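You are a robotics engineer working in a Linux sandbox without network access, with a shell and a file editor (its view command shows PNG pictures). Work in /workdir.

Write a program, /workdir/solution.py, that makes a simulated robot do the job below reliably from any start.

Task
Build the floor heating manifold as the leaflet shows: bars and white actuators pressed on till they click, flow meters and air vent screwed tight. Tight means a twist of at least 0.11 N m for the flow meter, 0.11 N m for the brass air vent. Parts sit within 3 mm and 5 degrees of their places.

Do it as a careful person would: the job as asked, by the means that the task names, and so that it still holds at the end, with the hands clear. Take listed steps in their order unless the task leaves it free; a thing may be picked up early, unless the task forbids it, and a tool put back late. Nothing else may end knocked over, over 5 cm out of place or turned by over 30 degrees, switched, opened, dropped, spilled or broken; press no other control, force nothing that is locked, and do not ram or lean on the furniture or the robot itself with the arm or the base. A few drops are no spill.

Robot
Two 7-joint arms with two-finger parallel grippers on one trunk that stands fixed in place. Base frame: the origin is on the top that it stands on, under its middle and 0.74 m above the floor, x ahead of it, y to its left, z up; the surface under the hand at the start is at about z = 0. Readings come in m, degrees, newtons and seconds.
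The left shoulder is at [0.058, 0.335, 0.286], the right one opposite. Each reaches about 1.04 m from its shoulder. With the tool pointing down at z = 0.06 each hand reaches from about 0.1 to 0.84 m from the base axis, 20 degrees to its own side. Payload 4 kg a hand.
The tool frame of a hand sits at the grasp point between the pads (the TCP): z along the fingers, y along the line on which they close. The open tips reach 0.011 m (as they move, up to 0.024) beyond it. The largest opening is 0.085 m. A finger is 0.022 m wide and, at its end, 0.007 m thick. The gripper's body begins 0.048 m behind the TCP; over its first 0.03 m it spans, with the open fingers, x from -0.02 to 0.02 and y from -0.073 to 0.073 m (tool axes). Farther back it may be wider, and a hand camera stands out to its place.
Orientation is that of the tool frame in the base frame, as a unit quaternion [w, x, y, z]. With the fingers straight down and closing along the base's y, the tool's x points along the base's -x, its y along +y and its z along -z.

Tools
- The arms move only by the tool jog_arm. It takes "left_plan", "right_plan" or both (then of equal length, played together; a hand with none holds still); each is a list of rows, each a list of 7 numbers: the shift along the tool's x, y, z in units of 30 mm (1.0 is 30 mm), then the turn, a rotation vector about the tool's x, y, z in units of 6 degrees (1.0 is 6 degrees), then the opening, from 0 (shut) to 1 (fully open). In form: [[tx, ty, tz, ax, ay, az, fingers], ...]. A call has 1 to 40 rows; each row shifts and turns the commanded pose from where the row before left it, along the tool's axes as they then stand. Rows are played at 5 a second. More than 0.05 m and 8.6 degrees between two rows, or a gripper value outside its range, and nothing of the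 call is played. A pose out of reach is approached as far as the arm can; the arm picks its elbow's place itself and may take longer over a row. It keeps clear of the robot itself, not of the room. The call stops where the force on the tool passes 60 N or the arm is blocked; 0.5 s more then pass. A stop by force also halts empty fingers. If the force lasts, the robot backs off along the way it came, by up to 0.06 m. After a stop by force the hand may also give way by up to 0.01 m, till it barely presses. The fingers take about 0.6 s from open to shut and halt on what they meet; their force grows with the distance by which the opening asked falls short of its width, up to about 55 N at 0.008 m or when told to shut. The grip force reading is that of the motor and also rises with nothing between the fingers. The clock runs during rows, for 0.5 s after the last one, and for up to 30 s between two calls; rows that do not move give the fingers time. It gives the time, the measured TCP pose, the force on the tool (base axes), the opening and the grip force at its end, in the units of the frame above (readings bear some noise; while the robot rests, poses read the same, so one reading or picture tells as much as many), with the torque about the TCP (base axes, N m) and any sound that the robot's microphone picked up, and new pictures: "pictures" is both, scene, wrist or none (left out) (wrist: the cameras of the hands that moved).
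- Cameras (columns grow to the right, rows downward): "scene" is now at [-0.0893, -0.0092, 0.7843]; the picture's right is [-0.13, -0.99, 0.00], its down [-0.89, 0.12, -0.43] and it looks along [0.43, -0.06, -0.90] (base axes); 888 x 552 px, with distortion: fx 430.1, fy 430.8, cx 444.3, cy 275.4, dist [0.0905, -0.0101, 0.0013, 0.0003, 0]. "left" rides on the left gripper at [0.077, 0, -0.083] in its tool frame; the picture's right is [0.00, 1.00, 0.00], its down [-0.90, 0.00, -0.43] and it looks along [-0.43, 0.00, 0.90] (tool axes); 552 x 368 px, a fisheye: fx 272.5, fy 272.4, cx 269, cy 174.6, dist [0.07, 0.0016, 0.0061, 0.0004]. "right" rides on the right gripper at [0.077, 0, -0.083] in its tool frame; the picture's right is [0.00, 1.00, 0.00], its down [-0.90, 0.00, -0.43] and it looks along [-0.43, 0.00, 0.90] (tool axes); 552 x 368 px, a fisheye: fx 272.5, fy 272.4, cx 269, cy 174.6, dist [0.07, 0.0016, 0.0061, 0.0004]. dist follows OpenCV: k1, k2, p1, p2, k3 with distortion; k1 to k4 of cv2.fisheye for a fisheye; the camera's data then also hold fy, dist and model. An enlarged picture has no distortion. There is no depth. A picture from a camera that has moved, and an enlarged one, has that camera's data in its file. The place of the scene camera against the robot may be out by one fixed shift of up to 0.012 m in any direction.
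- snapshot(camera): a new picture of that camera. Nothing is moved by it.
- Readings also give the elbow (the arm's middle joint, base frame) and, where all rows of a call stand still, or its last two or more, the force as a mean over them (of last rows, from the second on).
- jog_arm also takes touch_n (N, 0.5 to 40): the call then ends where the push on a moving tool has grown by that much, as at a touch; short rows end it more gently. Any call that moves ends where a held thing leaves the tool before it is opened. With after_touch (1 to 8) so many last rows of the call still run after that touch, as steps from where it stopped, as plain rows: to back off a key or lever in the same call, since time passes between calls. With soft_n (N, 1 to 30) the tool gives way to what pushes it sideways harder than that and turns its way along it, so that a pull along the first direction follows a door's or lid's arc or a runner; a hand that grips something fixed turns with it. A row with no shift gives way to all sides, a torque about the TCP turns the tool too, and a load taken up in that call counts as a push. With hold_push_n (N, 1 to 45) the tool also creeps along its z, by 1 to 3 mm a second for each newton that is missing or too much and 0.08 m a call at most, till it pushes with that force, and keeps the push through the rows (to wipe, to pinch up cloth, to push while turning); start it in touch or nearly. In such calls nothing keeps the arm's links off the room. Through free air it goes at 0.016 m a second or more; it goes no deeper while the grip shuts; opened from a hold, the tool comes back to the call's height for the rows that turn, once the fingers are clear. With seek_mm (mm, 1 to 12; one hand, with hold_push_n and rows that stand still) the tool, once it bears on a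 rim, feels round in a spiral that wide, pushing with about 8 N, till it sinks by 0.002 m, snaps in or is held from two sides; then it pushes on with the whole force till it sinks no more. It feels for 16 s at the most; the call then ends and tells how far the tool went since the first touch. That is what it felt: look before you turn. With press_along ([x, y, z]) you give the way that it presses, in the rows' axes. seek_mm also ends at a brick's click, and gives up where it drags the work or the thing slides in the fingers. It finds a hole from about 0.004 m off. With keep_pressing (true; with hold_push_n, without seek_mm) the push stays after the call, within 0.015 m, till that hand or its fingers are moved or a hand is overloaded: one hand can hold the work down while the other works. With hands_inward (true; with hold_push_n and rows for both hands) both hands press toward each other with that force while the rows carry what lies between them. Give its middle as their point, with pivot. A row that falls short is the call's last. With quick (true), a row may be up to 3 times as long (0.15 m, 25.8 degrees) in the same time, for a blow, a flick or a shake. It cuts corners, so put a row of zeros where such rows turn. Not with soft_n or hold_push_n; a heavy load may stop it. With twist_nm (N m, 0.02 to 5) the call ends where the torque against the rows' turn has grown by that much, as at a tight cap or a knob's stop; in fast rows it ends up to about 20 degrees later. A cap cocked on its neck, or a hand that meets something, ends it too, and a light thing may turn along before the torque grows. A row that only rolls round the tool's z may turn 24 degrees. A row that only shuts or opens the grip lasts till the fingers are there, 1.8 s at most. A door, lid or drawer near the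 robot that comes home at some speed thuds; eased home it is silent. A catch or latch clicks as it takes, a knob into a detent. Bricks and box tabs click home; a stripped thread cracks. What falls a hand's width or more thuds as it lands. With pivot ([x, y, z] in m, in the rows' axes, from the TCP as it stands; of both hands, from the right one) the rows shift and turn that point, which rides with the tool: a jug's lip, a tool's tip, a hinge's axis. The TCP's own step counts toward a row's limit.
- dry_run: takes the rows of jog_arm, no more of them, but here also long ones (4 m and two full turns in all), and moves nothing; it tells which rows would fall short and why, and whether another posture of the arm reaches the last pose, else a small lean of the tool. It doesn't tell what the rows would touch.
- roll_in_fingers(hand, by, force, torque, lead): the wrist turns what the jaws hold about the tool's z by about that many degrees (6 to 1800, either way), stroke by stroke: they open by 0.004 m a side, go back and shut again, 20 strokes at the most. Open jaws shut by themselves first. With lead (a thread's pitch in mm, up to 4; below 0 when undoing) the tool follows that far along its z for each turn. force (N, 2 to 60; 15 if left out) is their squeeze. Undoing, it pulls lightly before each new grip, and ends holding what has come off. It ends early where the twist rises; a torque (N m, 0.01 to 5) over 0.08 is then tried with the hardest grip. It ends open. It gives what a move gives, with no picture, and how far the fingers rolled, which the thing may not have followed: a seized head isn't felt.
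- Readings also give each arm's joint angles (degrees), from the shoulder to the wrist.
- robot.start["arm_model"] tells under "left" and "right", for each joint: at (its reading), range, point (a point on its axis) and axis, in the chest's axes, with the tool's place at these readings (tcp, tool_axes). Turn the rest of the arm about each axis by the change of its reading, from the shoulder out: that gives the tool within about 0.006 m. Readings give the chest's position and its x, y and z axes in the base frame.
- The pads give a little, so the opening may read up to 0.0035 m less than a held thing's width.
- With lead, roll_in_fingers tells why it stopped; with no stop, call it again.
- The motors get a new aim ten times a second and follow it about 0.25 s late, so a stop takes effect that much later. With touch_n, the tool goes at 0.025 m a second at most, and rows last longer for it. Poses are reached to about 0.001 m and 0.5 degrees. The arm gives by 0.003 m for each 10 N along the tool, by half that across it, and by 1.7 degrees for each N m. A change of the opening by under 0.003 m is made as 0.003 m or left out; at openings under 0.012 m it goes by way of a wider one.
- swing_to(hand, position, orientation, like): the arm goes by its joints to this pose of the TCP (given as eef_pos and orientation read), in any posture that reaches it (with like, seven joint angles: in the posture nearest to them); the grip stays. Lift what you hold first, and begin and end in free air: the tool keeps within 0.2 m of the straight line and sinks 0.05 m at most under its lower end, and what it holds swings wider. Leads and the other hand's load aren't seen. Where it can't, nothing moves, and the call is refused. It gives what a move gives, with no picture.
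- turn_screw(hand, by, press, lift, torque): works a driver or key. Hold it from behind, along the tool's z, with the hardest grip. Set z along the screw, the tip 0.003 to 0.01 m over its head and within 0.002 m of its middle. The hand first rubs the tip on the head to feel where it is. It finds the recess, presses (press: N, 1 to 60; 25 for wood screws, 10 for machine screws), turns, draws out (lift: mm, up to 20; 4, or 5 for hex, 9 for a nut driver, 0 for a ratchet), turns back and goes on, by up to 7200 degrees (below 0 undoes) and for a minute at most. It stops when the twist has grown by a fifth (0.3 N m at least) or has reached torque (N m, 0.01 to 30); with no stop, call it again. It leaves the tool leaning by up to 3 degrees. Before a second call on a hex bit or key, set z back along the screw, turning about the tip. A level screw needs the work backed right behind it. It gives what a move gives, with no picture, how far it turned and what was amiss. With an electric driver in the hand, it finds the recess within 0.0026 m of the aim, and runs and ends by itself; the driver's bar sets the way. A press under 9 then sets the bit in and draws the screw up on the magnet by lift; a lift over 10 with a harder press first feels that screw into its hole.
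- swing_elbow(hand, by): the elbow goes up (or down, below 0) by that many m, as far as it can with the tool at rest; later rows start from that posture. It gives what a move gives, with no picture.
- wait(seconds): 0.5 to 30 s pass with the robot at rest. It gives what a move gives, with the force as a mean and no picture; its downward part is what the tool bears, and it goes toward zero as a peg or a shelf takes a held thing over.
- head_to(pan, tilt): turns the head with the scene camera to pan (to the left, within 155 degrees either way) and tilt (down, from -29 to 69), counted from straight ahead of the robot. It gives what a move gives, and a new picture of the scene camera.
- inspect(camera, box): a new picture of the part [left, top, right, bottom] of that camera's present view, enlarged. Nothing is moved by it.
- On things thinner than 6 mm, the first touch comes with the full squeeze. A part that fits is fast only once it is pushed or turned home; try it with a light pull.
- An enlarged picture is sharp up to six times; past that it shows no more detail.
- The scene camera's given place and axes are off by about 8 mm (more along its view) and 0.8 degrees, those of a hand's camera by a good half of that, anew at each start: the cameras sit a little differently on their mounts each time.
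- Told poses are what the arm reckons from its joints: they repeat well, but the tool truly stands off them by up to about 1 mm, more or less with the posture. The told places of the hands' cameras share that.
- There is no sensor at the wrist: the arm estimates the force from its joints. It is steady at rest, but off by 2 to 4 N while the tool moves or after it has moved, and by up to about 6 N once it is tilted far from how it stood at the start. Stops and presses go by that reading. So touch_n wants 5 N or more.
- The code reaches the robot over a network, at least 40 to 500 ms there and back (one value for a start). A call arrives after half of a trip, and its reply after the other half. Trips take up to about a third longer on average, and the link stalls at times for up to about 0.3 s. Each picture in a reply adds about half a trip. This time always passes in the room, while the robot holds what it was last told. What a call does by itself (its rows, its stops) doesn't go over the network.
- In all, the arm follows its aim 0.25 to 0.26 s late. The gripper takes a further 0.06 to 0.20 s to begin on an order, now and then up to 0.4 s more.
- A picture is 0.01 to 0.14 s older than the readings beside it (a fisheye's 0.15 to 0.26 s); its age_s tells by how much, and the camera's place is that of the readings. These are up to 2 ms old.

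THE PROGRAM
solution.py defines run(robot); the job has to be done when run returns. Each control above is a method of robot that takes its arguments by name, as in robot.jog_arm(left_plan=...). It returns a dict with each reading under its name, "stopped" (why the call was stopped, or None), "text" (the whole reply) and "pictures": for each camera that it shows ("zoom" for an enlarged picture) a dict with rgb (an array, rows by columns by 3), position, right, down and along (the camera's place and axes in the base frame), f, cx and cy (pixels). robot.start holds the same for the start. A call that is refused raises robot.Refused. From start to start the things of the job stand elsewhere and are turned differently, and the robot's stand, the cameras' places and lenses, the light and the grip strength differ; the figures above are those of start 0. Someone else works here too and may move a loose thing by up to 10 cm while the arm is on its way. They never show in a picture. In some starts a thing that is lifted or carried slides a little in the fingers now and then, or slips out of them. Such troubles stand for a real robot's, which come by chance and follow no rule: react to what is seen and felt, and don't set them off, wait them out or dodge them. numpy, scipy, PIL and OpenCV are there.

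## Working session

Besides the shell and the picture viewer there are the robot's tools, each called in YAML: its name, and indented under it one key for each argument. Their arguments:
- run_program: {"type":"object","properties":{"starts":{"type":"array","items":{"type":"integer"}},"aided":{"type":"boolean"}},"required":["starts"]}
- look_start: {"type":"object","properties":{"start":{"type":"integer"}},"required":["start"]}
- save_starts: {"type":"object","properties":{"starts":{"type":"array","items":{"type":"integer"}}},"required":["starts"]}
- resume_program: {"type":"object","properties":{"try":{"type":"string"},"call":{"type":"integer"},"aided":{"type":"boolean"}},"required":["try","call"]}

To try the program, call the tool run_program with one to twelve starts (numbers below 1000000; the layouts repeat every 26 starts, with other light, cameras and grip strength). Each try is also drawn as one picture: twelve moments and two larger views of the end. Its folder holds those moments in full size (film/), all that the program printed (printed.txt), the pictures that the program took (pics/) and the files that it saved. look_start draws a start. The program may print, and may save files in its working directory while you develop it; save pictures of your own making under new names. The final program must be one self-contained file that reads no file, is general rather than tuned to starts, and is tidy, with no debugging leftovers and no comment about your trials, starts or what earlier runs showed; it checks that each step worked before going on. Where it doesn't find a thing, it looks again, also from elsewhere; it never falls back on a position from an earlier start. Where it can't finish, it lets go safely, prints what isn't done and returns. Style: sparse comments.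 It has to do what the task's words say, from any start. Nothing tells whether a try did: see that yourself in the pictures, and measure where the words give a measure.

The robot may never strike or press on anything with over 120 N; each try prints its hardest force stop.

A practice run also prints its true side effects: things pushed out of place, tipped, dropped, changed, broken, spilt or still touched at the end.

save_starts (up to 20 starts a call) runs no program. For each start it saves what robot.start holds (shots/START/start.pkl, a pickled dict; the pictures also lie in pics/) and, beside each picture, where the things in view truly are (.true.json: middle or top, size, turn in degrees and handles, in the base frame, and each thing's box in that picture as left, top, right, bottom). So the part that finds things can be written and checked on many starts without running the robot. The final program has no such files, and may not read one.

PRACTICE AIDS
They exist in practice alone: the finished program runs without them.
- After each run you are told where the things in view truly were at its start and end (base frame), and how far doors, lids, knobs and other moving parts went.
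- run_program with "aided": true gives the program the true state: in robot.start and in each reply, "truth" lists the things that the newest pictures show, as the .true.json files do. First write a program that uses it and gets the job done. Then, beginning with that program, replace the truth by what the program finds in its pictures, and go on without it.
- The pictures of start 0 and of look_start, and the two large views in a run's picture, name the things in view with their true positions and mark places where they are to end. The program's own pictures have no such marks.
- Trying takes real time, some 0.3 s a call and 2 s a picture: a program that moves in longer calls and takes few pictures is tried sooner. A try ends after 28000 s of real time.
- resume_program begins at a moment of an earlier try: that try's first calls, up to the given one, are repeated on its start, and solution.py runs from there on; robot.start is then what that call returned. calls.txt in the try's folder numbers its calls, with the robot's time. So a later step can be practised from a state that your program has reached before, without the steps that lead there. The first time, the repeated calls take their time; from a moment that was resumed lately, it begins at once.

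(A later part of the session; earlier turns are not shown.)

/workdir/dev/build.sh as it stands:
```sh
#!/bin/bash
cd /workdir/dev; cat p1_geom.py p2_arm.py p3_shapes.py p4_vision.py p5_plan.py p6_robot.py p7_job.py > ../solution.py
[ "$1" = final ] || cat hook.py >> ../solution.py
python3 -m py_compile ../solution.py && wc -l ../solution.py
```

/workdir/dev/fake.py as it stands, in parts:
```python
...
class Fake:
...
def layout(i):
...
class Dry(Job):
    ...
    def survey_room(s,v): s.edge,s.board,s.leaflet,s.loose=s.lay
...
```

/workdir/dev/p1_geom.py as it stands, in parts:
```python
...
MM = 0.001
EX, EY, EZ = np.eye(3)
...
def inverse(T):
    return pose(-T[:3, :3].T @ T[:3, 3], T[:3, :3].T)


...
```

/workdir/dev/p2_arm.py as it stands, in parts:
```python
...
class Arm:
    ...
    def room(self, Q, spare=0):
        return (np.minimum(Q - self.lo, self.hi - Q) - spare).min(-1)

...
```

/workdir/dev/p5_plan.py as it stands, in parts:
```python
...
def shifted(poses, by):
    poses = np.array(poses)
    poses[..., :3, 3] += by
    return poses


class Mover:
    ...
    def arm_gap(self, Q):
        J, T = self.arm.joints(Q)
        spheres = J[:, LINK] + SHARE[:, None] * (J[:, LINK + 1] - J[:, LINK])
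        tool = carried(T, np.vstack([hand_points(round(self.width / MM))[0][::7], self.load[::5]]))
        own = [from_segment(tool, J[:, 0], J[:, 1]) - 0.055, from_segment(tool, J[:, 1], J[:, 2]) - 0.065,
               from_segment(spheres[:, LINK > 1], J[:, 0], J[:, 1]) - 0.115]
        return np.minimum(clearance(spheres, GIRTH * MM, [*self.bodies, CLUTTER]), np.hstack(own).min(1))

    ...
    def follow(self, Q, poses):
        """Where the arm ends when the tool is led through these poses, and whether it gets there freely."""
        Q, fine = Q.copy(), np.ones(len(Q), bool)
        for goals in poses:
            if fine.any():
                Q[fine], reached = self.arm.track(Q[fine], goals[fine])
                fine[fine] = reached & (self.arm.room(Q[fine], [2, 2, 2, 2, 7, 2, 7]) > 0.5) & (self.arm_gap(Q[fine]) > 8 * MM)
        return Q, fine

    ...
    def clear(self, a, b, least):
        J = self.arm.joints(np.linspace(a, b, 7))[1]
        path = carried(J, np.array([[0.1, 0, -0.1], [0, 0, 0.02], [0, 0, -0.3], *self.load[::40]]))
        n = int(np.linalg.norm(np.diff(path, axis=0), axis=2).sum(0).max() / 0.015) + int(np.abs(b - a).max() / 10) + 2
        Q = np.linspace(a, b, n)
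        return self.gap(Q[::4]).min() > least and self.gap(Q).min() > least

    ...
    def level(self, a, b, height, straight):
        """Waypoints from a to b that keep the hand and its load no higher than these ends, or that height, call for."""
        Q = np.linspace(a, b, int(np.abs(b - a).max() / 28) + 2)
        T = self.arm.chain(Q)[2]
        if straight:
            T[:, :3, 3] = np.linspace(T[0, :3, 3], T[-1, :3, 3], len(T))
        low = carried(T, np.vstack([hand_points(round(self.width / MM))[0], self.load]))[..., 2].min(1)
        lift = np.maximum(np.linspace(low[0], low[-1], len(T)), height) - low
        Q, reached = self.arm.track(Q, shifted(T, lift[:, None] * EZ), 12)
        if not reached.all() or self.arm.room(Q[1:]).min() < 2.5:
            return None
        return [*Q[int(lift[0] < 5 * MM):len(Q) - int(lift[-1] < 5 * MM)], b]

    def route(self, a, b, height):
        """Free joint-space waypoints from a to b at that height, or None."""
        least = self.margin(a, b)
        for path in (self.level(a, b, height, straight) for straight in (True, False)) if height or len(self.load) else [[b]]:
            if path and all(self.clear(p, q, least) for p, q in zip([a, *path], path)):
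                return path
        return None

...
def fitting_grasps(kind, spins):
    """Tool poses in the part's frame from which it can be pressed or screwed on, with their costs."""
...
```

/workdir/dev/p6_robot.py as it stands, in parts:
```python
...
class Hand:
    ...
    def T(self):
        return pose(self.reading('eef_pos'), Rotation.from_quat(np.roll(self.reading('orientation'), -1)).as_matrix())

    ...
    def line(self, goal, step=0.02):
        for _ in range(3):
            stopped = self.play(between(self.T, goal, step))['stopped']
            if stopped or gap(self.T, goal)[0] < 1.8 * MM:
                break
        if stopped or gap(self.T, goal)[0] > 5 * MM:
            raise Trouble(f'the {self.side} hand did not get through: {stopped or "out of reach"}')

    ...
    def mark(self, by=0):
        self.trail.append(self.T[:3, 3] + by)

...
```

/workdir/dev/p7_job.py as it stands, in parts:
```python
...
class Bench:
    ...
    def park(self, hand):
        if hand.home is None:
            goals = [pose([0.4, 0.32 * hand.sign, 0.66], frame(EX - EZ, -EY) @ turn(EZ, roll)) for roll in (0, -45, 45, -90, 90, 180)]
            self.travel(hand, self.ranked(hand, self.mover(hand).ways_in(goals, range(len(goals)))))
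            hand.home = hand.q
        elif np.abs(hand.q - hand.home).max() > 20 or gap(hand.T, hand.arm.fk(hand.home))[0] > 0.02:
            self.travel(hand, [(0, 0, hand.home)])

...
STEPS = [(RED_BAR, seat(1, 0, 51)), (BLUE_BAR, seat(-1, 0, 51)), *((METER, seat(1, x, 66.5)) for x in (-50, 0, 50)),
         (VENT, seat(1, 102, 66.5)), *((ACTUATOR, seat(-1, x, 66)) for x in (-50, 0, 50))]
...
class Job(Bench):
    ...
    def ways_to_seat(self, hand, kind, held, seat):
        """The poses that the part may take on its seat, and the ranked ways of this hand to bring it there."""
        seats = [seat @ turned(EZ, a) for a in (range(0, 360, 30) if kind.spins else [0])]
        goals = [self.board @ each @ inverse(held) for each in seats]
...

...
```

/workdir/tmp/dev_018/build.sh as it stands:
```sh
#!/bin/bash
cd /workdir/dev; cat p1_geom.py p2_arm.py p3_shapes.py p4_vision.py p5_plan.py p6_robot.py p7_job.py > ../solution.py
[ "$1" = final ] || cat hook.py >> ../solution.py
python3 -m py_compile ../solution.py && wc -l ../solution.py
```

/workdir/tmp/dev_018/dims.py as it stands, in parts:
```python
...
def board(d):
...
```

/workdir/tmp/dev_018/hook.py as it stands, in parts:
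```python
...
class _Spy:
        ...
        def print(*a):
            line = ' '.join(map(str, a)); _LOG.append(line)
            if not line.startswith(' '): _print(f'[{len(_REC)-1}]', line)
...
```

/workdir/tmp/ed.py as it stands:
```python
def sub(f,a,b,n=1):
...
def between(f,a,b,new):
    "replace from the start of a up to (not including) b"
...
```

```bash
cd /workdir && sed -n 331,630p dev/p7_job.py; cat dev/hook.py
```

```text
    def grip(self, thing, fitters, roll=0):
        """Shuts a hand on the part where it lies, if possible so that it gets to one of the fitters, and gives that hand."""
        kind, bodies = thing.kind, [*self.obstacles(thing), *(foot_body(hand.arm) for hand in self.hands)]
        plans = self.plan_grip(thing, handy_grasps(kind, thing.T, bodies), roll, fitters)
        if all(plan[0] > 6 for plan in plans):
            plans += self.plan_grip(thing, spare_grasps(kind, thing.T, bodies), roll, self.hands)
        for _, hand, some, ways in sorted(plans, key=lambda plan: plan[0]):
            if self.mover(hand, some[0][2], beside=self.aside(hand)).first_route(hand.q, ways):
                break
        else:
            raise Trouble(f'there is no way to grip the {kind.name}')
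        self.park(self.other(hand))
        hand.fingers(some[0][2])
        G, width, _, _ = some[self.travel(hand, ways)]
        grasp = inverse(thing.T) @ G
        self.approach(hand, thing, grasp, from_above([G])[0])
        G = thing.T @ grasp
        if hand.touch(G, 10) and gap(hand.T, G)[0] > 3 * MM:
            raise Trouble(f'the fingers met something over the {kind.name}')
        hand.take(kind, inverse(grasp), width)
        self.loose = [each for each in self.loose if each is not thing]
        places = np.linspace(hand.trail[-1], hand.trail[0], 9)
        free = self.mover(hand).tool_gap(np.array([pose(place, G[:3, :3]) for place in places])) > TRANSIT
        hand.trail[0] = places[free.argmax() if free.any() else -1]
        return hand

    def free_places(self, height, room):
        """Places over the table with their costs; the dearest are those over the board."""
        points = np.array([(x, y, height) for x in (0.22, 0.28, 0.34) for y in self.middle + np.arange(-0.45, 0.46, 0.05)])
        outside = np.abs(apply(inverse(self.board), points)[:, 1]) - 0.15
        return points, 2.5 * ramp(outside, room, 0) + (points[:, 1] / 0.3) ** 2

    def offers(self, giver, B, cost, opening):
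        """Postures in which the giver can hold the part out to the other hand, whose tool is to come to B, with costs."""
        taker = self.other(giver)
        places = [(point, extra + (z - 0.11) / 0.04 + np.linalg.norm(point - giver.T[:3, 3]))
                  for z in (0.11, 0.14, 0.2, 0.26) for point, extra in zip(*self.free_places(z, 0.06))]
        poses, costs = map(np.array, zip(*sorted(meetings(B, taker.sign, places), key=lambda item: item[1])[:500]))
        index, Q, totals = self.mover(giver, beside=self.aside(giver)).ways_in(poses, costs + cost, -0.07 * poses[:, None, :3, 2], most=160)
        totals += giver.effort(Q)
        best = list({index[k]: k for k in np.argsort(-totals)}.values())
        poses, Q, goals = poses[index[best]], Q[best], poses[index[best]] @ B
        ways = self.ranked(taker, self.mover(taker, opening, beside=[]).ways_in(goals, totals[best], -0.09 * goals[:, None, :3, 2]))
        found = {}
        for total, k, goal in ways[:150:2]:
            if k not in found and len(found) < 8:
                q = giver.arm.track(Q[[k]], poses[k], 12)[0][0]
                mover = self.mover(taker, opening, beside=[*giver.bodies(q), (giver.kind.solids, poses[k] @ giver.held)])
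                if mover.gap(np.array([goal]))[0] > TRANSIT and mover.first_route(taker.home, [(0, 0, goal)], detours=0):
                    found[k] = total, 0, q
        return list(found.values())

    def hand_over(self, giver):
        """Passes the part to the other hand, which takes it from its top; gives that hand, or None if it cannot be done."""
        taker, kind = self.other(giver), giver.kind
        opening = kind.top_width + 16 * MM
        offers = [offer for B, cost in takings(kind, giver.held)[:2] for offer in self.offers(giver, B, cost, opening)]
        if not offers:
            return None
        self.park(taker)
        self.travel(giver, sorted(offers, key=lambda offer: offer[0]))
        self.check_held(giver)
        choices = takings(kind, giver.held)
        goals = np.array([giver.T @ B for B, _ in choices]).reshape(-1, 4, 4)
        taker.fingers(opening)
        ways = self.mover(taker, beside=giver.bodies()).ways_in(goals, [cost for _, cost in choices], -0.09 * goals[:, None, :3, 2])
        grasp = inverse(giver.held) @ choices[self.travel(taker, self.ranked(taker, ways))][0]
        taker.mark()
        taker.line(giver.T @ giver.held @ grasp @ pose(-0.045 * EZ))
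        before = giver.held
        self.check_held(giver, [self.view(taker, apply(giver.T @ giver.held, kind.middle), kind.size + 0.02)])
        if apart(kind, before, giver.held) > (5 * MM if kind.spins else 10 * MM):
            raise Trouble(f'the {kind.name} has slid in the fingers')
        G = giver.T @ giver.held @ grasp
        taker.line(G @ pose(-0.03 * EZ))
        if taker.touch(G, 10) and gap(taker.T, G)[0] > 3 * MM:
            raise Trouble(f'the hands met over the {kind.name}')
        giver.check_load()
        held = inverse(grasp)
        taker.take(kind, pose(held[:3, 3], frame(held[:3, 2], EY)) if kind.spins else held, kind.top_width)
        taker.trail.clear()
        giver.mark(-0.07 * giver.T[:3, 2])
        giver.let_go(14 * MM)
        giver.back_out()
        self.park(giver)
        return taker

    def put_down(self, hand):
        """Lays the part on the table, well away from other things and within the reach of both hands."""
        kind, goals, costs = hand.kind, [], []
        points, _ = self.free_places(0, 0.1)
        bodies = [*self.obstacles(), *(body for each in self.hands for body in each.bodies(each.home))]
        rooms = clearance(points[:, None] + 0.01 * EZ, kind.size, bodies, 0.06)
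        for (G, cost), yaw, point, room in ((*a, *b) for a in itertools.product(layings(kind, hand.held, hand.width), range(0, 360, 45))
                                            for b in zip(points, rooms) if b[1] > 0.01):
            goals.append(pose(point) @ turned(EZ, yaw) @ G)
            costs.append(cost + (point[1] / 0.25) ** 2 - 50 * room)
        if not goals:
            raise Trouble(f'there is no place to put the {kind.name} down')
        goals, costs = np.array(goals)[np.argsort(costs)[:400]], np.sort(costs)[:400]
        self.park(self.other(hand))
        ways = self.mover(hand, hand.width + 12 * MM).ways_in(shifted(goals, 2 * MM * EZ), costs, from_above(goals))
        G = goals[self.travel(hand, self.ranked(hand, ways))]
        hand.mark()
        hand.line(shifted(G, 0.03 * EZ))
        hand.mark()
        hand.touch(shifted(G, -4 * MM * EZ), 7)
        self.loose.append(Thing(kind, G @ hand.held, 2, False))
        hand.let_go(12 * MM)
        hand.back_out()

    def ways_to_seat(self, hand, kind, held, seat):
        """The poses that the part may take on its seat, and the ranked ways of this hand to bring it there."""
        seats = [seat @ turned(EZ, a) for a in (range(0, 360, 30) if kind.spins else [0])]
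        goals = [self.board @ each @ inverse(held) for each in seats]
        mover = Mover(hand.arm, [*self.obstacles(), *self.aside(hand)], kind.top_width + 10 * MM, apply(held, kind.skin))
        return seats, self.ranked(hand, mover.ways_in(goals, np.zeros(len(goals)), [0.07 * EZ, HOVER * EZ], 180 * (kind in SCREWED)))

    def fetch(self, kind, seat):
        """A hand that holds a part of that kind from its top and can reach the seat."""
        costs = [min((way[0] for G, _ in fitting_grasps(kind, [EY])[:2] for way in self.ways_to_seat(hand, kind, inverse(G), seat)[1]),
                     default=np.inf) for hand in self.hands]
        fitters = [hand for hand, cost in zip(self.hands, costs) if cost < min(costs) + 1.5]
        if self.holder() and self.attempt % 3 == 2:
            self.put_down(self.holder())
        for _ in range(4):
            hand = self.holder() or self.grip(self.find(kind), fitters)
            hand.back_out()
            self.check_held(hand)
            if hand.held[2, 2] > -0.85 and self.other(hand) in fitters:
                hand = self.hand_over(hand) or hand
            if hand.held[2, 2] < -0.85 and self.ways_to_seat(hand, kind, hand.held, seat)[1]:
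                return hand
            self.put_down(hand)
        raise Trouble(f'the {kind.name} cannot be taken in a way that suits its fitting')

    def refit_board(self, view, others=()):
        """The board's pose as this view has it, by all that is built on it."""
        whole = Kind('manifold', [solid for solids, T in self.manifold() for solid in moved(solids, inverse(self.board) @ T)], [], [], 0, 4)
        return fit([view], whole, self.board, [1.5, 1.5, 1, 0.1, 0.1, 0.3], [3, 2, 1.2, 0.8], [*others, *(thing.body for thing in self.loose)])

    def set_on(self, hand, seat):
        """Lowers the part onto its seat till it touches, and gives the seat's pose as the hand's camera has it."""
        kind = hand.kind
        seats, ways = self.ways_to_seat(hand, kind, hand.held, seat)
        self.park(self.other(hand))
        self.at_seat, self.rolled, self.tight, self.link.clicked = True, 0, False, False
        seat = seats[self.travel(hand, ways)]
        hand.mark()
        self.check_held(hand)
        target = self.board @ seat
        for _ in range(4):
            hand.line(shifted(target, HOVER * EZ) @ inverse(hand.held))
            view = self.check_held(hand)
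            target = self.refit_board(view, hand.load()) @ seat
            if apart(kind, hand.T @ hand.held, shifted(target, HOVER * EZ)) < (2 if kind.spins else 5) * MM:
                break
        hand.line(shifted(target, (REST[kind] + 8) * MM * EZ) @ inverse(hand.held), 0.01)
        hand.touch(shifted(target, (REST[kind] - 7) * MM * EZ) @ inverse(hand.held), 8)
        if self.height(hand, target) > REST[kind] + 3:
            hand.hold(15, seek_mm=4)
            hand.relax()
        if self.height(hand, target) > REST[kind] + (4 if kind.spins else 11):
            raise Trouble(f'the {kind.name} stands {self.height(hand, target):.0f} mm over its seat')
        return target

    @staticmethod
    def height(hand, target):
        return ((hand.T @ hand.held)[2, 3] - target[2, 3]) / MM

    def press(self, hand):
        """Presses the held part home till it clicks."""
        if not self.link.clicked:
            hand.hold(45)
        for _ in range(14):
            if not self.link.clicked and hand.reading('wrist_force')[2] < 54:
                hand.play([shifted(hand.T, -2 * MM * EZ)])
        hand.relax()
        if not self.link.clicked:
            raise Trouble(f'the {hand.kind.name} did not click')

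    def start_thread(self, hand, target):
        """Gives the held part its first turn about its own axis, then sets the open hand true over it."""
        start = hand.T
        axis = pose((start @ hand.held)[:3, 3])
        hand.play([axis @ turned(EZ, -a) @ inverse(axis) @ start for a in range(7, 141, 7)], hold_push_n=8)
        hand.relax()
        true = pose([*target[:2, 3], hand.T[2, 3] + 2 * MM], frame(-EZ, start[:3, 1]))
        hand.let_go(9 * MM)
        hand.line(true)

    def roll(self, hand, by, **options):
        """Rolls the part in the fingers, and tells whether it held the torque asked for."""
        hand.kind = None
        reply = self.link.call('roll_in_fingers', hand=hand.side, by=by, lead=np.copysign(2, by), force=25, **options)
        hand.opening = hand.width
        if hand.width < 0.01:
            raise Trouble('the fingers found nothing to turn')
        self.rolled += np.copysign(reply['fingers rolled'], by)
        return 'torque asked for' in str(reply['stopped'])

    def tighten(self, hand, kind):
        """Screws the part on till it holds the torque at the end of its thread; where it jams sooner, it is eased back."""
        for _ in range(6):
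            if self.roll(hand, 720, torque=0.2):
                self.tight = self.rolled > 750
                if self.tight:
                    return
                self.roll(hand, -120)
        raise Trouble(f'the {kind.name} does not come tight')

    def on_seat(self, kind, seat):
        """The part that a hand's camera sees standing on that seat, or None."""
        middle = apply(self.board @ seat, kind.middle)
        view = self.view(self.go_and_see(middle, 0.25, lean=38), middle, kind.size + 0.08)
        view.T = self.board @ inverse(self.refit_board(view)) @ view.T
        fits = [fit([view], kind, shifted(self.board @ seat, lift * MM * EZ), [0.7, 0.7, 3, 1, 1, 0.5], [4, 3, 2, 1.2, 0.8], self.manifold())
                for lift in (0, REST[kind])]
        score, T = max(((rate(view, kind, T, self.manifold())[0], T) for T in fits), key=lambda item: item[0])
        lift = np.clip((T - self.board @ seat)[2, 3], 0, REST[kind] * MM)
        return Thing(kind, shifted(self.board @ seat, lift * EZ), score, True) if score > 0.6 * max(LEAST[kind], 0.4) else None

    def fasten(self, kind, seat):
        """Brings a part onto the seat, or takes up the one that was left loose there, and makes it fast."""
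        standing = self.on_seat(kind, seat) if self.at_seat and not self.holder() else None
        if standing:
            hand = self.grip(standing, self.hands, 180 * (kind in SCREWED))
        else:
            hand = self.fetch(kind, seat)
            target = self.set_on(hand, seat)
            if kind in SCREWED:
                self.start_thread(hand, target)
        hand.trail.clear()
        hand.mark(0.09 * EZ)
        if kind in SCREWED:
            self.tighten(hand, kind)
        else:
            self.press(hand)
        hand.let_go(11 * MM)
        hand.back_out()

    def is_fast(self, kind):
        return self.at_seat and (self.tight if kind in SCREWED else self.link.clicked)

    def build(self):
        """Does the next step."""
        kind, seat = STEPS[len(self.fitted)]
        if not self.is_fast(kind):
            self.fasten(kind, seat)
        if not self.is_fast(kind):
            raise Trouble(f'the {kind.name} came loose again')
        self.fitted.append((kind, seat))
        self.at_seat = False

    def recover(self):
        """Opens the hands that carry nothing, and brings both into free air."""
        for hand in sorted(self.hands, key=lambda hand: bool(hand.kind)):
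            if not hand.kind and hand.opening == 0:
                hand.let_go(11 * MM)
            hand.back_out()

    def persist(self, name, step, tries):
        """Tries a step till it works, and tells whether it did. A slip does not count against the way that was tried."""
        self.attempt = 0
        for _ in range(3 * tries):
            try:
                self.recover()
                step()
                return True
            except Dropped as slip:
                print(f'{name}: {slip}')
                self.lost = slip.place
            except Trouble as trouble:
                print(f'{name}: {trouble}')
                self.attempt += 1
                if self.attempt == tries:
                    break
        return False

    def finish(self):
        for hand in self.hands:
            if hand.kind:
                self.put_down(hand)
            self.park(hand)


def run(robot):
    job = Job(robot)
    if job.persist('looking round', job.set_up, 3):
        for kind, _ in STEPS:
            if not job.persist(kind.name, job.build, 8):
                break
    job.persist('clearing the hands', job.finish, 4)
    left = [kind.name for kind, _ in STEPS[len(job.fitted):]]
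    print('Not fitted: ' + ', '.join(left) if left else 'The manifold is built.')


# ---- dev hook
import pickle, time, traceback, os, sys
np.set_printoptions(suppress=True, precision=1, linewidth=220)
_NAMES = {'red manifold bar': RED_BAR, 'blue manifold bar': BLUE_BAR, 'flow meter': METER, 'valve actuator': ACTUATOR, 'brass air vent': VENT}
_REC, _TRUTH, _JOB = [], [[]], []
def _pack(r):
    r = dict(r)
    if r.get('pictures'):
        r['pictures'] = {c: {**p, 'rgb': cv2.imencode('.png', np.asarray(p['rgb']), [cv2.IMWRITE_PNG_COMPRESSION, 1])[1]} for c, p in r['pictures'].items()}
    return r
class _Spy:
    def __init__(s, robot):
        s.robot, s.start, s.Refused = robot, robot.start, robot.Refused
        _REC.append(('start', {}, _pack(robot.start)))
    def __getattr__(s, name):
        def f(**k):
            try: r = getattr(s.robot, name)(**k)
            except s.Refused as e:
                _REC.append((name, k, str(e))); print(f'      [{len(_REC)-1}] refused', name, str(e)[:100]); raise
            _REC.append((name, k, _pack(r)))
            if r.get('pictures') and 'truth' in r: _TRUTH[0] = r['truth']
            odd = [l[:170] for l in r.get('text', '').split('\n') if l.startswith(('stopped', 'heard', 'fingers rolled')) or 'leant' in l or 'out of reach' in l or 'left the' in l]
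            if odd: print(f'      [{len(_REC)-1}]', name, *odd)
            return r
        return f
def _err(kind, T):
    m = apply(T, kind.middle if kind.spins else [-.005, 0, .001])
    c = [t for t in _TRUTH[0] if _NAMES.get(t['name']) is kind]
    if not c: return ''
    t = min(c, key=lambda t: np.linalg.norm(t['centre'] - m))
    return f"err {(m - t['centre']) * 1000} tilt {angle(T[:3, 2], EZ):.1f}/{t['tilt']}"
def _wrap(cls, name, after):
    f = getattr(cls, name)
    def g(self, *a, **k):
        t = time.process_time()
        try: r = f(self, *a, **k)
        except Trouble as e:
            print(f'  [{len(_REC)-1}] {name} FAILED {e}'); raise
        text = after(self, r, *a, **k)
        if text is not None: print(f"  [{len(_REC)-1}] {self.link.state.get('time_s', 0):.0f}s cpu {time.process_time()-t:.1f} {name} {text}")
        return r
    setattr(cls, name, g)
def _held(h): return f'{h.side} w {h.width*1000:.1f} p {h.held[:3,3]*1000} axis {np.degrees(h.held[:3,2] if h.kind.spins else h.held[:3,0])}' if h.kind else 'empty'
_wrap(Bench, 'observe', lambda s, r, v: ''.join(f"\n        {t.kind.name} {t.score:.2f} {'close' if t.close else ''} {t.middle*1000} {_err(t.kind, t.T)}" for t in s.loose if v.pixel(np.array([.3,0,0])) > 1.5*MM and v.eye[2] > .7 or np.linalg.norm(t.middle[:2] - v.at_height(np.array(v.shape[::-1])/2, 0)[:2]) < .15))
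_wrap(Bench, 'survey_room', lambda s, r, v: f'edge {s.edge} board {None if s.board is None else s.board[:3,3]*1000} leaflet {None if s.leaflet is None else s.leaflet[:3,3]*1000}')
_wrap(Bench, 'calibrate', lambda s, r, h, d: f'{h.side} {h.correction[:3,3]*1000} {np.degrees(rotvec(h.correction))*10}/10 board {s.board[:3,3]*1000} {np.degrees(rotvec(s.board))[2]:.2f}')
_wrap(Bench, 'set_up', lambda s, r: f'scene {s.scene_correction[:3,3]*1000} {np.degrees(rotvec(s.scene_correction))}')
_wrap(Bench, 'travel', lambda s, r, h, w: f'{h.side} {h.T[:3,3]*1000} z {h.T[:3,2]*10} q {h.q.round()} cost {w[0][0]:.2f} n {len(w)}' if os.path.exists('/workdir/dev/verbose') else None)
_wrap(Job, 'approach', lambda s, r, h, t, g, v: f'{t.kind.name} {_err(t.kind, t.T)} F {h.reading("wrist_force")}')
_wrap(Job, 'grip', lambda s, r, *a: _held(r))
_wrap(Job, 'check_held', lambda s, r, h, more=(): f'{_held(h)} score {rate(r, h.kind, h.T @ h.held)[0]:.2f} {_err(h.kind, h.T @ h.held)}')
_wrap(Job, 'hand_over', lambda s, r, h: r and f'{_held(r)} at {r.T[:3,3]*1000}')
_wrap(Job, 'put_down', lambda s, r, h: f'{h.T[:3,3]*1000}')
_wrap(Job, 'refit_board', lambda s, r, *a: f'{(r[:3,3]-s.board[:3,3])*1000}')
_wrap(Job, 'set_on', lambda s, r, h, seat: f'{h.side} over seat {((h.T @ h.held)[:3,3]-r[:3,3])*1000} F {h.reading("wrist_force")} q {h.q.round()}')
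_wrap(Job, 'press', lambda s, r, h: f'z {(h.T @ h.held)[2,3]*1000:.1f}')
_wrap(Job, 'start_thread', lambda s, r, h, t: f'{(h.T[:3,3]-t[:3,3])*1000} q {h.q.round()}')
_wrap(Job, 'tighten', lambda s, r, h, k: f'{h.T[:3,3]*1000} q {h.q.round()}')
_wrap(Job, 'on_seat', lambda s, r, kind, seat: 'NONE' if r is None else f'score {r.score:.2f} lift {(r.T - s.board @ seat)[2,3]*1000:.1f} {_err(kind, r.T)}')
_wrap(Job, 'build', lambda s, r: f'======== {s.fitted[-1][0].name} DONE rolled {s.rolled}')
_OUT, _view = [], Bench.view
def _noted(s, hand=None, target=None, radius=0):
    v = _view(s, hand, target, radius); r = _REC[-1][2]
    _OUT.append(dict(n=len(_REC)-1, by=sys._getframe(1).f_code.co_name, side=hand and hand.side, pic=list(r['pictures'].values())[0], T=v.T.copy(), truth=r.get('truth'), board=s.board, leaflet=s.leaflet, fitted=len(s.fitted), pan=s.link.state['head pan, tilt'][0],
       hands={h.side: dict(T=h.T, q=h.q, width=h.width, kind=h.kind and h.kind.name, held=h.held, mount=h.mount, correction=h.correction) for h in s.hands}))
    return v
Bench.view = _noted
_run, _print, _LOG = run, print, []
def run(robot):
    global print
    t = time.time()
    if type(robot).__name__ != 'Replay':
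        def print(*a):
            line = ' '.join(map(str, a)); _LOG.append(line)
            if not line.startswith(' '): _print(f'[{len(_REC)-1}]', line)
    try: _run(_Spy(robot))
    except Exception:
        print(traceback.format_exc())
    finally:
        print(f'calls {len(_REC)-1} cpu {time.process_time():.0f} wall {time.time()-t:.0f}')
        if type(robot).__name__ != 'Replay':
            open('log.txt', 'w').write('\n'.join(_LOG)); pickle.dump((_REC, _OUT), open('rec.pkl', 'wb'))
```

```bash
cd /workdir && cat dev/fake.py; (OPENBLAS_NUM_THREADS=1 timeout 500 python3 dev/fake.py 5 > tmp/f5.txt 2>&1 & OPENBLAS_NUM_THREADS=1 timeout 500 python3 dev/fake.py 18 > tmp/f18.txt 2>&1; wait); grep -hv takes tmp/f5.txt tmp/f18.txt | tail -30 | cut -c1-200
```

```text
# kinematic stand-in for the robot: catches plain errors and planning failures; vision is replaced by the layout's truth
import sys,pickle,json,time
src=''.join(open(f'/workdir/dev/{f}.py').read() for f in 'p1_geom p2_arm p3_shapes p4_vision p5_plan p6_robot p7_job'.split())
exec(compile(src,'/workdir/solution.py','exec'))
np.set_printoptions(suppress=True,precision=1,linewidth=200)
NAMES={'red manifold bar':RED_BAR,'blue manifold bar':BLUE_BAR,'flow meter':METER,'valve actuator':ACTUATOR,'brass air vent':VENT}

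class Refused(Exception): pass
class Fake:
    Refused=Refused
    def __init__(s,i):
        s.start=pickle.load(open(f'/workdir/shots/{i}/start.pkl','rb'));s.st={k:v for k,v in s.start.items() if k!='pictures'}
        s.arm={h:Arm(s.start['arm_model'][h],pose(s.start['chest position'])) for h in('left','right')};s.n=0;s.expect=0;s.deg=0
    def put(s,h,q):
        T=s.arm[h].fk(q);s.st.update({h+'_joint angles':q,h+'_eef_pos':T[:3,3],h+'_orientation':np.roll(Rotation.from_matrix(T[:3,:3]).as_quat(),1)})
    def reply(s,**k): s.n+=1;return {**s.st,'stopped':None,**k}
    def swing_to(s,hand,position,orientation,like):
        s.deg+=np.abs(np.array(like)-s.st[hand+'_joint angles']).max()
        for h in s.job.hands:
            if h.side==hand and h.kind: s.high.append(max(apply(h.arm.fk(q)@h.held,h.kind.middle)[2] for q in np.linspace(h.q,like,5))*1000)
        s.put(hand,np.array(like));return s.reply()
    def head_to(s,pan,tilt): s.st['head pan, tilt']=[pan,tilt];return s.reply()
    def jog_arm(s,left_plan=None,right_plan=None,**o):
        h='left' if left_plan else 'right';rows=left_plan or right_plan;a=s.arm[h];q=np.array([s.st[h+'_joint angles']],float);T=a.fk(q[0]);stop=None
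        for r in rows:
            assert np.linalg.norm(r[:3])*.03<=.05 and np.linalg.norm(r[3:6])*6<=8.6 and 0<=r[6]<=1,r
            T=T@pose(np.array(r[:3])*.03,rotation(np.radians(np.array(r[3:6])*6)));q,ok=a.track(q,T)
            if a.room(q)[0]<0: print('      JOINT LIMIT',h,q.round());stop='limit';break
        s.put(h,q[0]);s.st[h+'_wrist_force']=[0,0,0];g=rows[-1][6]*.085
        if g>0 or s.expect: s.st[h+'_grip_width']=g or s.expect;s.expect=0
        return s.reply(heard='snap' if o.get('hold_push_n') else None,stopped=stop)
    def roll_in_fingers(s,**k): return s.reply(**{'fingers rolled':abs(k['by']),'stopped':'torque asked for'})
def layout(i):
    F,th,e=pickle.load(open(f'/workdir/tmp/lay{i}.pkl','rb'));L=[]
    for t in th:
        k=NAMES.get(t['name'])
        if k:
            T=turned(EZ,t['yaw']+180*(k in(VENT,ACTUATOR)))@k.rests[(0 if t['tilt']>40 else -1)]
            m=apply(T,k.middle if k.spins else [-.005,0,.001]);T=pose([*(t['centre']-m)[:2],0])@T;L.append(Thing(k,T,1,True))
    t=([t for t in th if 'leaf' in t['name']]+[dict(centre=[.58,e-.625,0],yaw=-90)])[0];lf=pose([*t['centre'][:2],0],turn(EZ,t['yaw']+90))@pose([-.0965,0,0])
    B=[T for n,T in F if n=='board'][0];d=[];w=[]
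    for n,T in F:
        k=[k for k in PARTS if k.name==n]
        if k:
            m=apply(T,k[0].middle);x=min((t.middle-m for t in L if t.kind is k[0]),key=np.linalg.norm)
            if np.linalg.norm(x)<.03: d.append(x);w.append(1/(.01+np.linalg.norm(m-B[:3,3])**2))
    return e,pose((B[:3,3]+np.average(d,0,w))*[1,1,0]),lf,L
class Dry(Job):
    def view(s,*a): return None
    def survey_room(s,v): s.edge,s.board,s.leaflet,s.loose=s.lay
    def set_up(s):
        s.edge=s.lay[0]
        for hand in s.hands: hand.line(shifted(hand.T,max(0,.41-hand.T[2,3])*EZ))
        for hand in s.hands: s.park(hand)
        s.link.call('head_to',pan=0,tilt=62);s.survey_room(0)
        for hand in s.hands:
            for heading in (0,90,180,270): s.go_and_see(apply(s.board,BOARD.middle),.33,[hand],20,heading)
    def find(s,kind):
        ts=[t for t in s.loose if t.kind is kind]
        if not ts: raise KeyError
        t=max(ts,key=lambda t:t.score+RANDOM.random());s.go_and_see(t.middle,.2+kind.size);return t
    def check_held(s,*a): pass
    def approach(s,hand,thing,grasp,vias):
        for via in vias: hand.line(shifted(thing.T@grasp,via));hand.mark()
    def refit_board(s,*a): return s.board
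    def on_seat(s,*a): return None
    def height(s,*a): return 0
_take=Hand.take
def take(s,kind,held,width):
    s.link.robot.expect=width;_take(s,kind,held,width)
    print(f'    {s.side} takes {kind.name} at',s.T[:3,3]*1000,'tilt %.0f'%angle(s.T[:3,2],-EZ),'held',held[:3,3]*1000,'%.0f'%angle(held[:3,2],-EZ),s.q.round())
Hand.take=take
_travel=Bench.travel
def travel(s,hand,ways):
    try:
        r=s.link.robot;n=len(r.high);q=hand.q;T=hand.T;k=_travel(s,hand,ways)
        if r.high[n:] and max(r.high[n:])>195: print('   HIGH',sys._getframe(1).f_code.co_name,hand.kind.name,hand.side,np.array(r.high[n:]).round(),T[:3,3]*1000,q.round(),'->',hand.T[:3,3]*1000,hand.q.round())
        return k
    except Trouble:
        m=s.mover(hand);print('   PROBLEM travel from',sys._getframe(1).f_code.co_name,hand.side,'n',len(ways),'q',hand.q.round(),'gap',m.arm_gap(np.array([hand.q]))*1000,m.tool_gap(hand.T[None])*1000,'other',s.other(hand).T[:3,3]*1000,s.other(hand).T[:3,2],s.other(hand).q.round(),[(q.round(),m.gap(np.array([q]))*1000) for _,_,q in ways[:2]]);raise
Bench.travel=travel
if __name__=='__main__':
  for i in map(int,sys.argv[1:]):
    t0=time.time();r=Fake(i);job=Dry(r);job.lay=layout(i);r.job=job;r.high=[];print('layout',i,'edge %.2f'%job.lay[0])
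    if not job.persist('PROBLEM setup',job.set_up,3): continue
    for kind,seat_ in STEPS:
        try:
            if not job.persist('PROBLEM '+kind.name,job.build,3): print('FAILED');job.fitted.append((kind,seat_))
        except KeyError: print('    missing',kind.name);job.fitted.append((kind,seat_))
    print('  calls',r.n,'swing s %.0f'%(r.deg/22),'time %.0f'%(time.time()-t0),'carry n',len(r.high),np.percentile(r.high,[10,50,90,100]).round())
layout 5 edge 0.36
   HIGH hand_over blue bar right [162. 186. 206. 206. 206. 220. 218. 182.] [ 213.9 -530.4  103.3] [-42.  22.  -9. 131.  26.  42.  -5.] -> [340.  85. 110.] [ 15.  48. -17. 131.  61. -48.  94.]
      JOINT LIMIT left [[ 70.  72. -43.   1.  43. 107. -41.]]
PROBLEM air vent: the left hand did not get through: limit
  calls 418 swing s 352 time 150 carry n 99 [ 93. 137. 177. 220.]
layout 18 edge 0.36
  calls 383 swing s 286 time 135 carry n 91 [ 94. 128. 176. 181.]
```

```bash
cd /workdir && cat dev/p2_arm.py; grep -n -B4 -A4 "JOINT LIMIT" tmp/f5.txt | cut -c1-200
```

```text
# ---------------------------------------------------------------- kinematics

def about(axis, radians):
    K = np.cross(np.eye(3), axis)
    s, c = np.sin(radians)[:, None, None], np.cos(radians)[:, None, None]
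    return np.eye(3) + s * K + (1 - c) * (K @ K)


def zyz(R, branch):
    b = branch * np.arccos(np.clip(R[:, 2, 2], -1, 1))
    a = np.arctan2(branch * R[:, 1, 2], branch * R[:, 0, 2])
    rest = (about(EZ, a) @ about(EY, b)).transpose(0, 2, 1) @ R
    return np.column_stack([a, b, np.arctan2(rest[:, 1, 0], rest[:, 0, 0])])


class Arm:
    """Forward and inverse kinematics of one arm; joint angles in degrees, any number of postures at once."""

    def __init__(self, model, chest):
        self.lo, self.hi = np.array(model['range'], float).T
        self.points, self.axes = apply(chest, model['point']), unit(model['axis']) @ chest[:3, :3].T
        axes = np.array(model['tool_axes'], float)
        self.tool = chest @ pose(model['tcp'], frame(axes[2], axes[1]))
        points, axes, tool = self.chain(-np.array([model['at']], float))
        self.points, self.axes, self.tool = points[0], axes[0], tool[0]
        self.signs = np.sign(self.axes[:, 1] + self.axes[:, 2])
        self.shoulder = np.array([*self.points[0, :2], self.points[1, 2]])
        heights = [*self.points[[1, 3, 5], 2], self.tool[2, 3]]
        self.upper, self.fore, self.hand = np.diff(heights)

    def chain(self, Q):
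        Q = np.radians(Q)
        R, t = np.tile(np.eye(3), (len(Q), 1, 1)), np.zeros((len(Q), 3))
        points, axes = [], []
        for i in range(7):
            points.append(R @ self.points[i] + t)
            axes.append(R @ self.axes[i])
            R = R @ about(self.axes[i], Q[:, i])
            t = points[-1] - R @ self.points[i]
        T = np.tile(np.eye(4), (len(Q), 1, 1))
        T[:, :3, :3], T[:, :3, 3] = R, t
        return np.stack(points, 1), np.stack(axes, 1), T @ self.tool

    def fk(self, q):
        return self.chain(np.array([q], float))[2][0]

    def track(self, Q, goals, rounds=5):
        """Least joint motion from Q to the goal poses, and whether each got there."""
        goals = np.broadcast_to(goals, (len(Q), 4, 4))
        for _ in range(rounds + 1):
            points, axes, T = self.chain(Q)
            spin = Rotation.from_matrix(goals[:, :3, :3] @ T[:, :3, :3].transpose(0, 2, 1)).as_rotvec()
            error = np.hstack([goals[:, :3, 3] - T[:, :3, 3], 0.3 * spin])
            J = np.concatenate([np.cross(axes, T[:, None, :3, 3] - points), 0.3 * axes], 2)
            step = J @ np.linalg.solve(J.transpose(0, 2, 1) @ J + 1e-5 * np.eye(6), error[..., None])
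            Q = Q + np.clip(np.degrees(step[..., 0]), -15, 15)
        return Q, np.linalg.norm(error, axis=1) < 3e-4

    def room(self, Q, spare=0):
        return (np.minimum(Q - self.lo, self.hi - Q) - spare).min(-1)

    def postures(self, goals, swivels=(0, 12, -12, 25, -25, 42, -42, 60, -60)):
        """Postures that reach the goal poses: the index of the goal, the joint angles and a measure of strain."""
        goals = np.array(goals).reshape(-1, 4, 4)
        index, swivel, shoulder, wrist = (a.ravel() for a in np.meshgrid(
            np.arange(len(goals)), np.radians(swivels), (1, -1), (1, -1), indexing='ij'))
        reach = goals[index, :3, 3] - self.hand * goals[index, :3, 2] - self.shoulder
        d, u = np.linalg.norm(reach, axis=1), unit(reach)
        side = unit(np.cross(EZ, u))
        up = np.cos(swivel)[:, None] * np.cross(u, side) + np.sin(swivel)[:, None] * side
        lift = np.arccos(np.clip((self.upper ** 2 + d * d - self.fore ** 2) / (2 * self.upper * d), -1, 1))
        bend = np.arccos(np.clip((d * d - self.upper ** 2 - self.fore ** 2) / (2 * self.upper * self.fore), -1, 1))
        z, y = np.cos(lift)[:, None] * u + np.sin(lift)[:, None] * up, np.cross(up, u)
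        upper = np.stack([np.cross(y, z), y, z], 2)
        hand = (upper @ about(EY, bend)).transpose(0, 2, 1) @ goals[index, :3, :3] @ self.tool[:3, :3].T
        Q = np.degrees(np.column_stack([zyz(upper, shoulder), bend, zyz(hand, wrist)])) * self.signs
        keep = (bend > 0.2) & (self.room(Q) > -4) & (np.abs(Q[:, [0, 2]]) < 150).all(1)
        if not keep.any():
            return index[keep], Q[keep], swivel[keep]
        index, swivel = index[keep], swivel[keep]
        Q, reached = self.track(Q[keep], goals[index])
        strain = (np.degrees(swivel) / 45) ** 2 + (Q[:, 2] / 90) ** 2 + (Q[:, 4] / 130) ** 2 + 0.5 * (Q[:, 5] < 0)
        strain += (np.maximum(0, 1 - np.minimum(Q - self.lo, self.hi - Q) / 20) ** 2).sum(1)
        strain += np.maximum(0, 1 - np.abs(Q[:, 5]) / 20) + 5 * np.maximum(0, 1 - np.abs(Q[:, 3]) / 45) ** 2
        keep = reached & (self.room(Q) > 2.5)
        return index[keep], Q[keep], strain[keep]

    def joints(self, Q):
        """The foot, shoulder, elbow, wrist and flange of each posture, and the tool's pose."""
        points, _, T = self.chain(Q)
        foot = np.broadcast_to(self.shoulder * [1, 1, 0], (len(Q), 3))
        return np.stack([foot, points[:, 1], points[:, 3], points[:, 5], T[:, :3, 3] - 0.19 * T[:, :3, 2]], 1), T
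11-    right takes flow meter at [232.3 -47.3  33.2] tilt 14 held [-8.  -0.  19.6] 90 [ 56.  39.   0. 115.  -5.  41. -66.]
12-    left takes flow meter at [359.3 126.4 128. ] tilt 45 held [ 0.  0. 53.] 0 [  1.  36.  -0. 117. -48.  60. -29.]
13-    right takes air vent at [172.7  13.9  28.6] tilt 2 held [12.  -0.  14.3] 90 [ 71.  36.   0. 121.  -2.  25. -21.]
14-    left takes air vent at [340.   26.9 117.7] tilt 60 held [-0.  -0.  52.1] 0 [  7.  44.  -0. 138. -98.  60.   3.]
15:      JOINT LIMIT left [[ 70.  72. -43.   1.  43. 107. -41.]]
16-PROBLEM air vent: the left hand did not get through: limit
17-    right takes actuator at [   4.  -685.5   30.1] tilt 0 held [12.  -0.  10.1] 90 [-99.  35.  -0. 123.   0.  22. -58.]
18-    left takes actuator at [340.   13.3 168.8] tilt 30 held [-0.   0.  51.1] 0 [ 30.  18.   1. 124. -53.  33. -76.]
19-    right takes actuator at [ 244.5 -409.4   34.7] tilt 19 held [11.6 -0.  18.7] 75 [ -22.   34.   -0.  134.    2.   31. -139.]
```

```bash
cd /workdir && cat > tmp/t_fit.py <<'E'
import sys; sys.path.insert(0,'/workdir/dev')
from fake import *
import fake
for i in map(int,sys.argv[1:]):
    r=Fake(i);job=Dry(r);job.lay=layout(i);r.job=job;r.high=[]
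    job.edge=job.lay[0]
    for hand in job.hands: hand.line(shifted(hand.T,max(0,.41-hand.T[2,3])*EZ))
    for hand in job.hands: job.park(hand)
    job.survey_room(0)
    if i==5: print(job.hands[0].arm.lo,job.hands[0].arm.hi)
    print('layout',i,job.board[:3,3]*1000)
    job.loose=[]
    for kind,seat in STEPS:
        out=[]
        for hand in job.hands:
            w=[way for G, _ in fitting_grasps(kind, [EY])[:2] for way in job.ways_to_seat(hand, kind, inverse(G), seat)[1]]
            w=min(w,key=lambda x:x[0]) if w else None
            out.append('%s %s'%(hand.side,'none' if w is None else '%.2f q4 %.0f'%(w[0],w[2][3])))
        print('  ',kind.name,out)
        job.fitted.append((kind,seat))
E
OPENBLAS_NUM_THREADS=1 python3 tmp/t_fit.py 5 18 0
```

```text
[-175. -126. -175.    2. -175. -117. -175.] [175. 126. 175. 145. 175. 117. 175.]
layout 5 [ 245.8 -225.6   -0. ]
   red bar ['left 0.25 q4 66', 'right 1.10 q4 134']
   blue bar ['left 0.27 q4 74', 'right none']
   flow meter ['left 0.24 q4 73', 'right 0.40 q4 125']
   flow meter ['left 0.25 q4 60', 'right 0.60 q4 128']
   flow meter ['left 0.28 q4 44', 'right 0.77 q4 131']
   air vent ['left 0.98 q4 15', 'right 0.85 q4 131']
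   actuator ['left 0.27 q4 81', 'right 1.99 q4 134']
   actuator ['left 0.28 q4 69', 'right none']
   actuator ['left 0.48 q4 54', 'right none']
layout 18 [ 294.7 -220.9   -0. ]
   red bar ['left 0.26 q4 62', 'right 0.46 q4 127']
   blue bar ['left 0.25 q4 72', 'right none']
   flow meter ['left 0.23 q4 68', 'right 0.24 q4 118']
   flow meter ['left 0.26 q4 55', 'right 0.29 q4 121']
   flow meter ['left 0.29 q4 38', 'right 0.35 q4 124']
   air vent ['left none', 'right 0.39 q4 125']
   actuator ['left 0.26 q4 78', 'right 0.71 q4 130']
   actuator ['left 0.26 q4 66', 'right 1.07 q4 134']
   actuator ['left 0.26 q4 52', 'right none']
layout 0 [295.5 -75.5  -0. ]
   red bar ['left 0.22 q4 93', 'right 0.23 q4 114']
   blue bar ['left 0.25 q4 102', 'right 0.31 q4 125']
   flow meter ['left 0.21 q4 95', 'right 0.20 q4 103']
   flow meter ['left 0.21 q4 87', 'right 0.19 q4 109']
   flow meter ['left 0.22 q4 77', 'right 0.22 q4 114']
   air vent ['left 0.24 q4 66', 'right 0.25 q4 119']
   actuator ['left 0.25 q4 105', 'right 0.25 q4 113']
   actuator ['left 0.25 q4 97', 'right 0.25 q4 119']
   actuator ['left 0.25 q4 88', 'right 0.42 q4 125']
```

```bash
cd /workdir && cat tmp/ed.py && python3 - <<'E'
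import sys; sys.path.insert(0,'tmp')
from ed import *
sub('p5_plan',"fine[fine] = reached & (self.arm.room(Q[fine], [2, 2, 2, 2, 7, 2, 7]) > 0.5) & (self.arm_gap(Q[fine]) > 8 * MM)",
"""reached &= (self.arm.room(Q[fine], [2, 2, 2, 2, 7, 2, 7]) > 0.5) & (Q[fine, 3] > 22)
                fine[fine] = reached & (self.arm_gap(Q[fine]) > 8 * MM)""")
sub('p7_job',"hand.mark(0.09 * EZ)","hand.mark(0.075 * EZ)")
E
dev/build.sh; (OPENBLAS_NUM_THREADS=1 timeout 560 python3 dev/fake.py 5 17 19 > tmp/f5.txt 2>&1 & OPENBLAS_NUM_THREADS=1 timeout 560 python3 dev/fake.py 20 21 23 > tmp/f18.txt 2>&1; wait); grep -hv takes tmp/f5.txt tmp/f18.txt | tail -30 | cut -c1-200
```

```text
def sub(f,a,b,n=1):
    f='/workdir/dev/'+f+('' if f.endswith('.py') else '.py');s=open(f).read();assert s.count(a)>=1,(f,a);s=s.replace(a,b) if n==0 else s.replace(a,b,n);open(f,'w').write(s)
def between(f,a,b,new):
    "replace from the start of a up to (not including) b"
    f='/workdir/dev/'+f+('' if f.endswith('.py') else '.py');s=open(f).read();i=s.index(a);j=s.index(b,i) if b else len(s);open(f,'w').write(s[:i]+new+s[j:])
1873 ../solution.py
layout 5 edge 0.36
   HIGH hand_over blue bar right [162. 186. 206. 206. 206. 220. 218. 182.] [ 213.9 -530.4  103.3] [-42.  22.  -9. 131.  26.  42.  -5.] -> [340.  85. 110.] [ 15.  48. -17. 131.  61. -48.  94.]
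  calls 408 swing s 332 time 125 carry n 97 [ 94. 130. 176. 220.]
layout 17 edge 0.55
  calls 369 swing s 277 time 114 carry n 73 [ 88. 118. 174. 181.]
layout 19 edge 0.43
  calls 378 swing s 290 time 118 carry n 82 [ 92. 131. 176. 184.]
layout 20 edge 0.67
  calls 364 swing s 277 time 103 carry n 66 [ 94. 119. 165. 181.]
layout 21 edge 0.44
  calls 406 swing s 333 time 125 carry n 96 [ 91. 130. 176. 181.]
layout 23 edge 0.44
   HIGH hand_over actuator left [598. 598. 339. 158.] [ 178.5 -375.9  102.6] [ 72.  66.   0.  36. -20.  76.  46.] -> [340. 115. 110.] [ -1.  42.  -0. 119. -53.  62. -19.]
  calls 395 swing s 332 time 112 carry n 81 [ 91. 122. 164. 598.]
```

```bash
cd /workdir && python3 - <<'E'
import sys; sys.path.insert(0,'tmp')
from ed import *
between('p5_plan',"        if not reached.all() or self.arm.room(Q[1:]).min() < 2.5:","    def route(",
"""        reached[[0, -1]] &= lift[[0, -1]] > 5 * MM
        return [*Q[reached & (self.arm.room(Q) > 2.5)], b]

""")
sub('p5_plan',"            if path and all(self.clear(","            if all(self.clear(")
E
dev/build.sh; (OPENBLAS_NUM_THREADS=1 timeout 570 python3 dev/fake.py 23 24 25 7 > tmp/f5.txt 2>&1 & OPENBLAS_NUM_THREADS=1 timeout 570 python3 dev/fake.py 12 13 14 15 > tmp/f18.txt 2>&1; wait); grep -hv takes tmp/f5.txt tmp/f18.txt | tail -30 | cut -c1-200
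```

```text
1872 ../solution.py
layout 23 edge 0.44
  calls 406 swing s 344 time 129 carry n 91 [ 91. 141. 176. 181.]
layout 24 edge 0.70
  calls 366 swing s 280 time 121 carry n 64 [ 87. 111. 174. 181.]
layout 25 edge 0.42
  calls 404 swing s 312 time 144 carry n 89 [ 93. 124. 176. 181.]
layout 7 edge 0.43
  calls 415 swing s 333 time 134 carry n 85 [ 92. 132. 176. 181.]
layout 12 edge 0.42
   HIGH set_on flow meter left [199. 199. 176. 176. 174.] [359.8  89.4 114.1] [ -3.  54.  -0. 111. -58.  75. -14.] -> [ 335.8 -221.2  189.5] [ 63.  47.   0.  56.  -0.  77. -33.]
  calls 412 swing s 313 time 137 carry n 89 [ 93. 132. 176. 199.]
layout 13 edge 0.43
  calls 401 swing s 325 time 122 carry n 86 [ 95. 132. 175. 181.]
layout 14 edge 0.64
  calls 367 swing s 279 time 113 carry n 68 [ 88. 131. 176. 181.]
layout 15 edge 0.45
  calls 404 swing s 321 time 127 carry n 82 [ 88. 124. 174. 181.]
```

```bash
cd /workdir && mkdir -p tmp/dev_019 && cp dev/p?_*.py tmp/dev_019/
```

```text
(no output)
```

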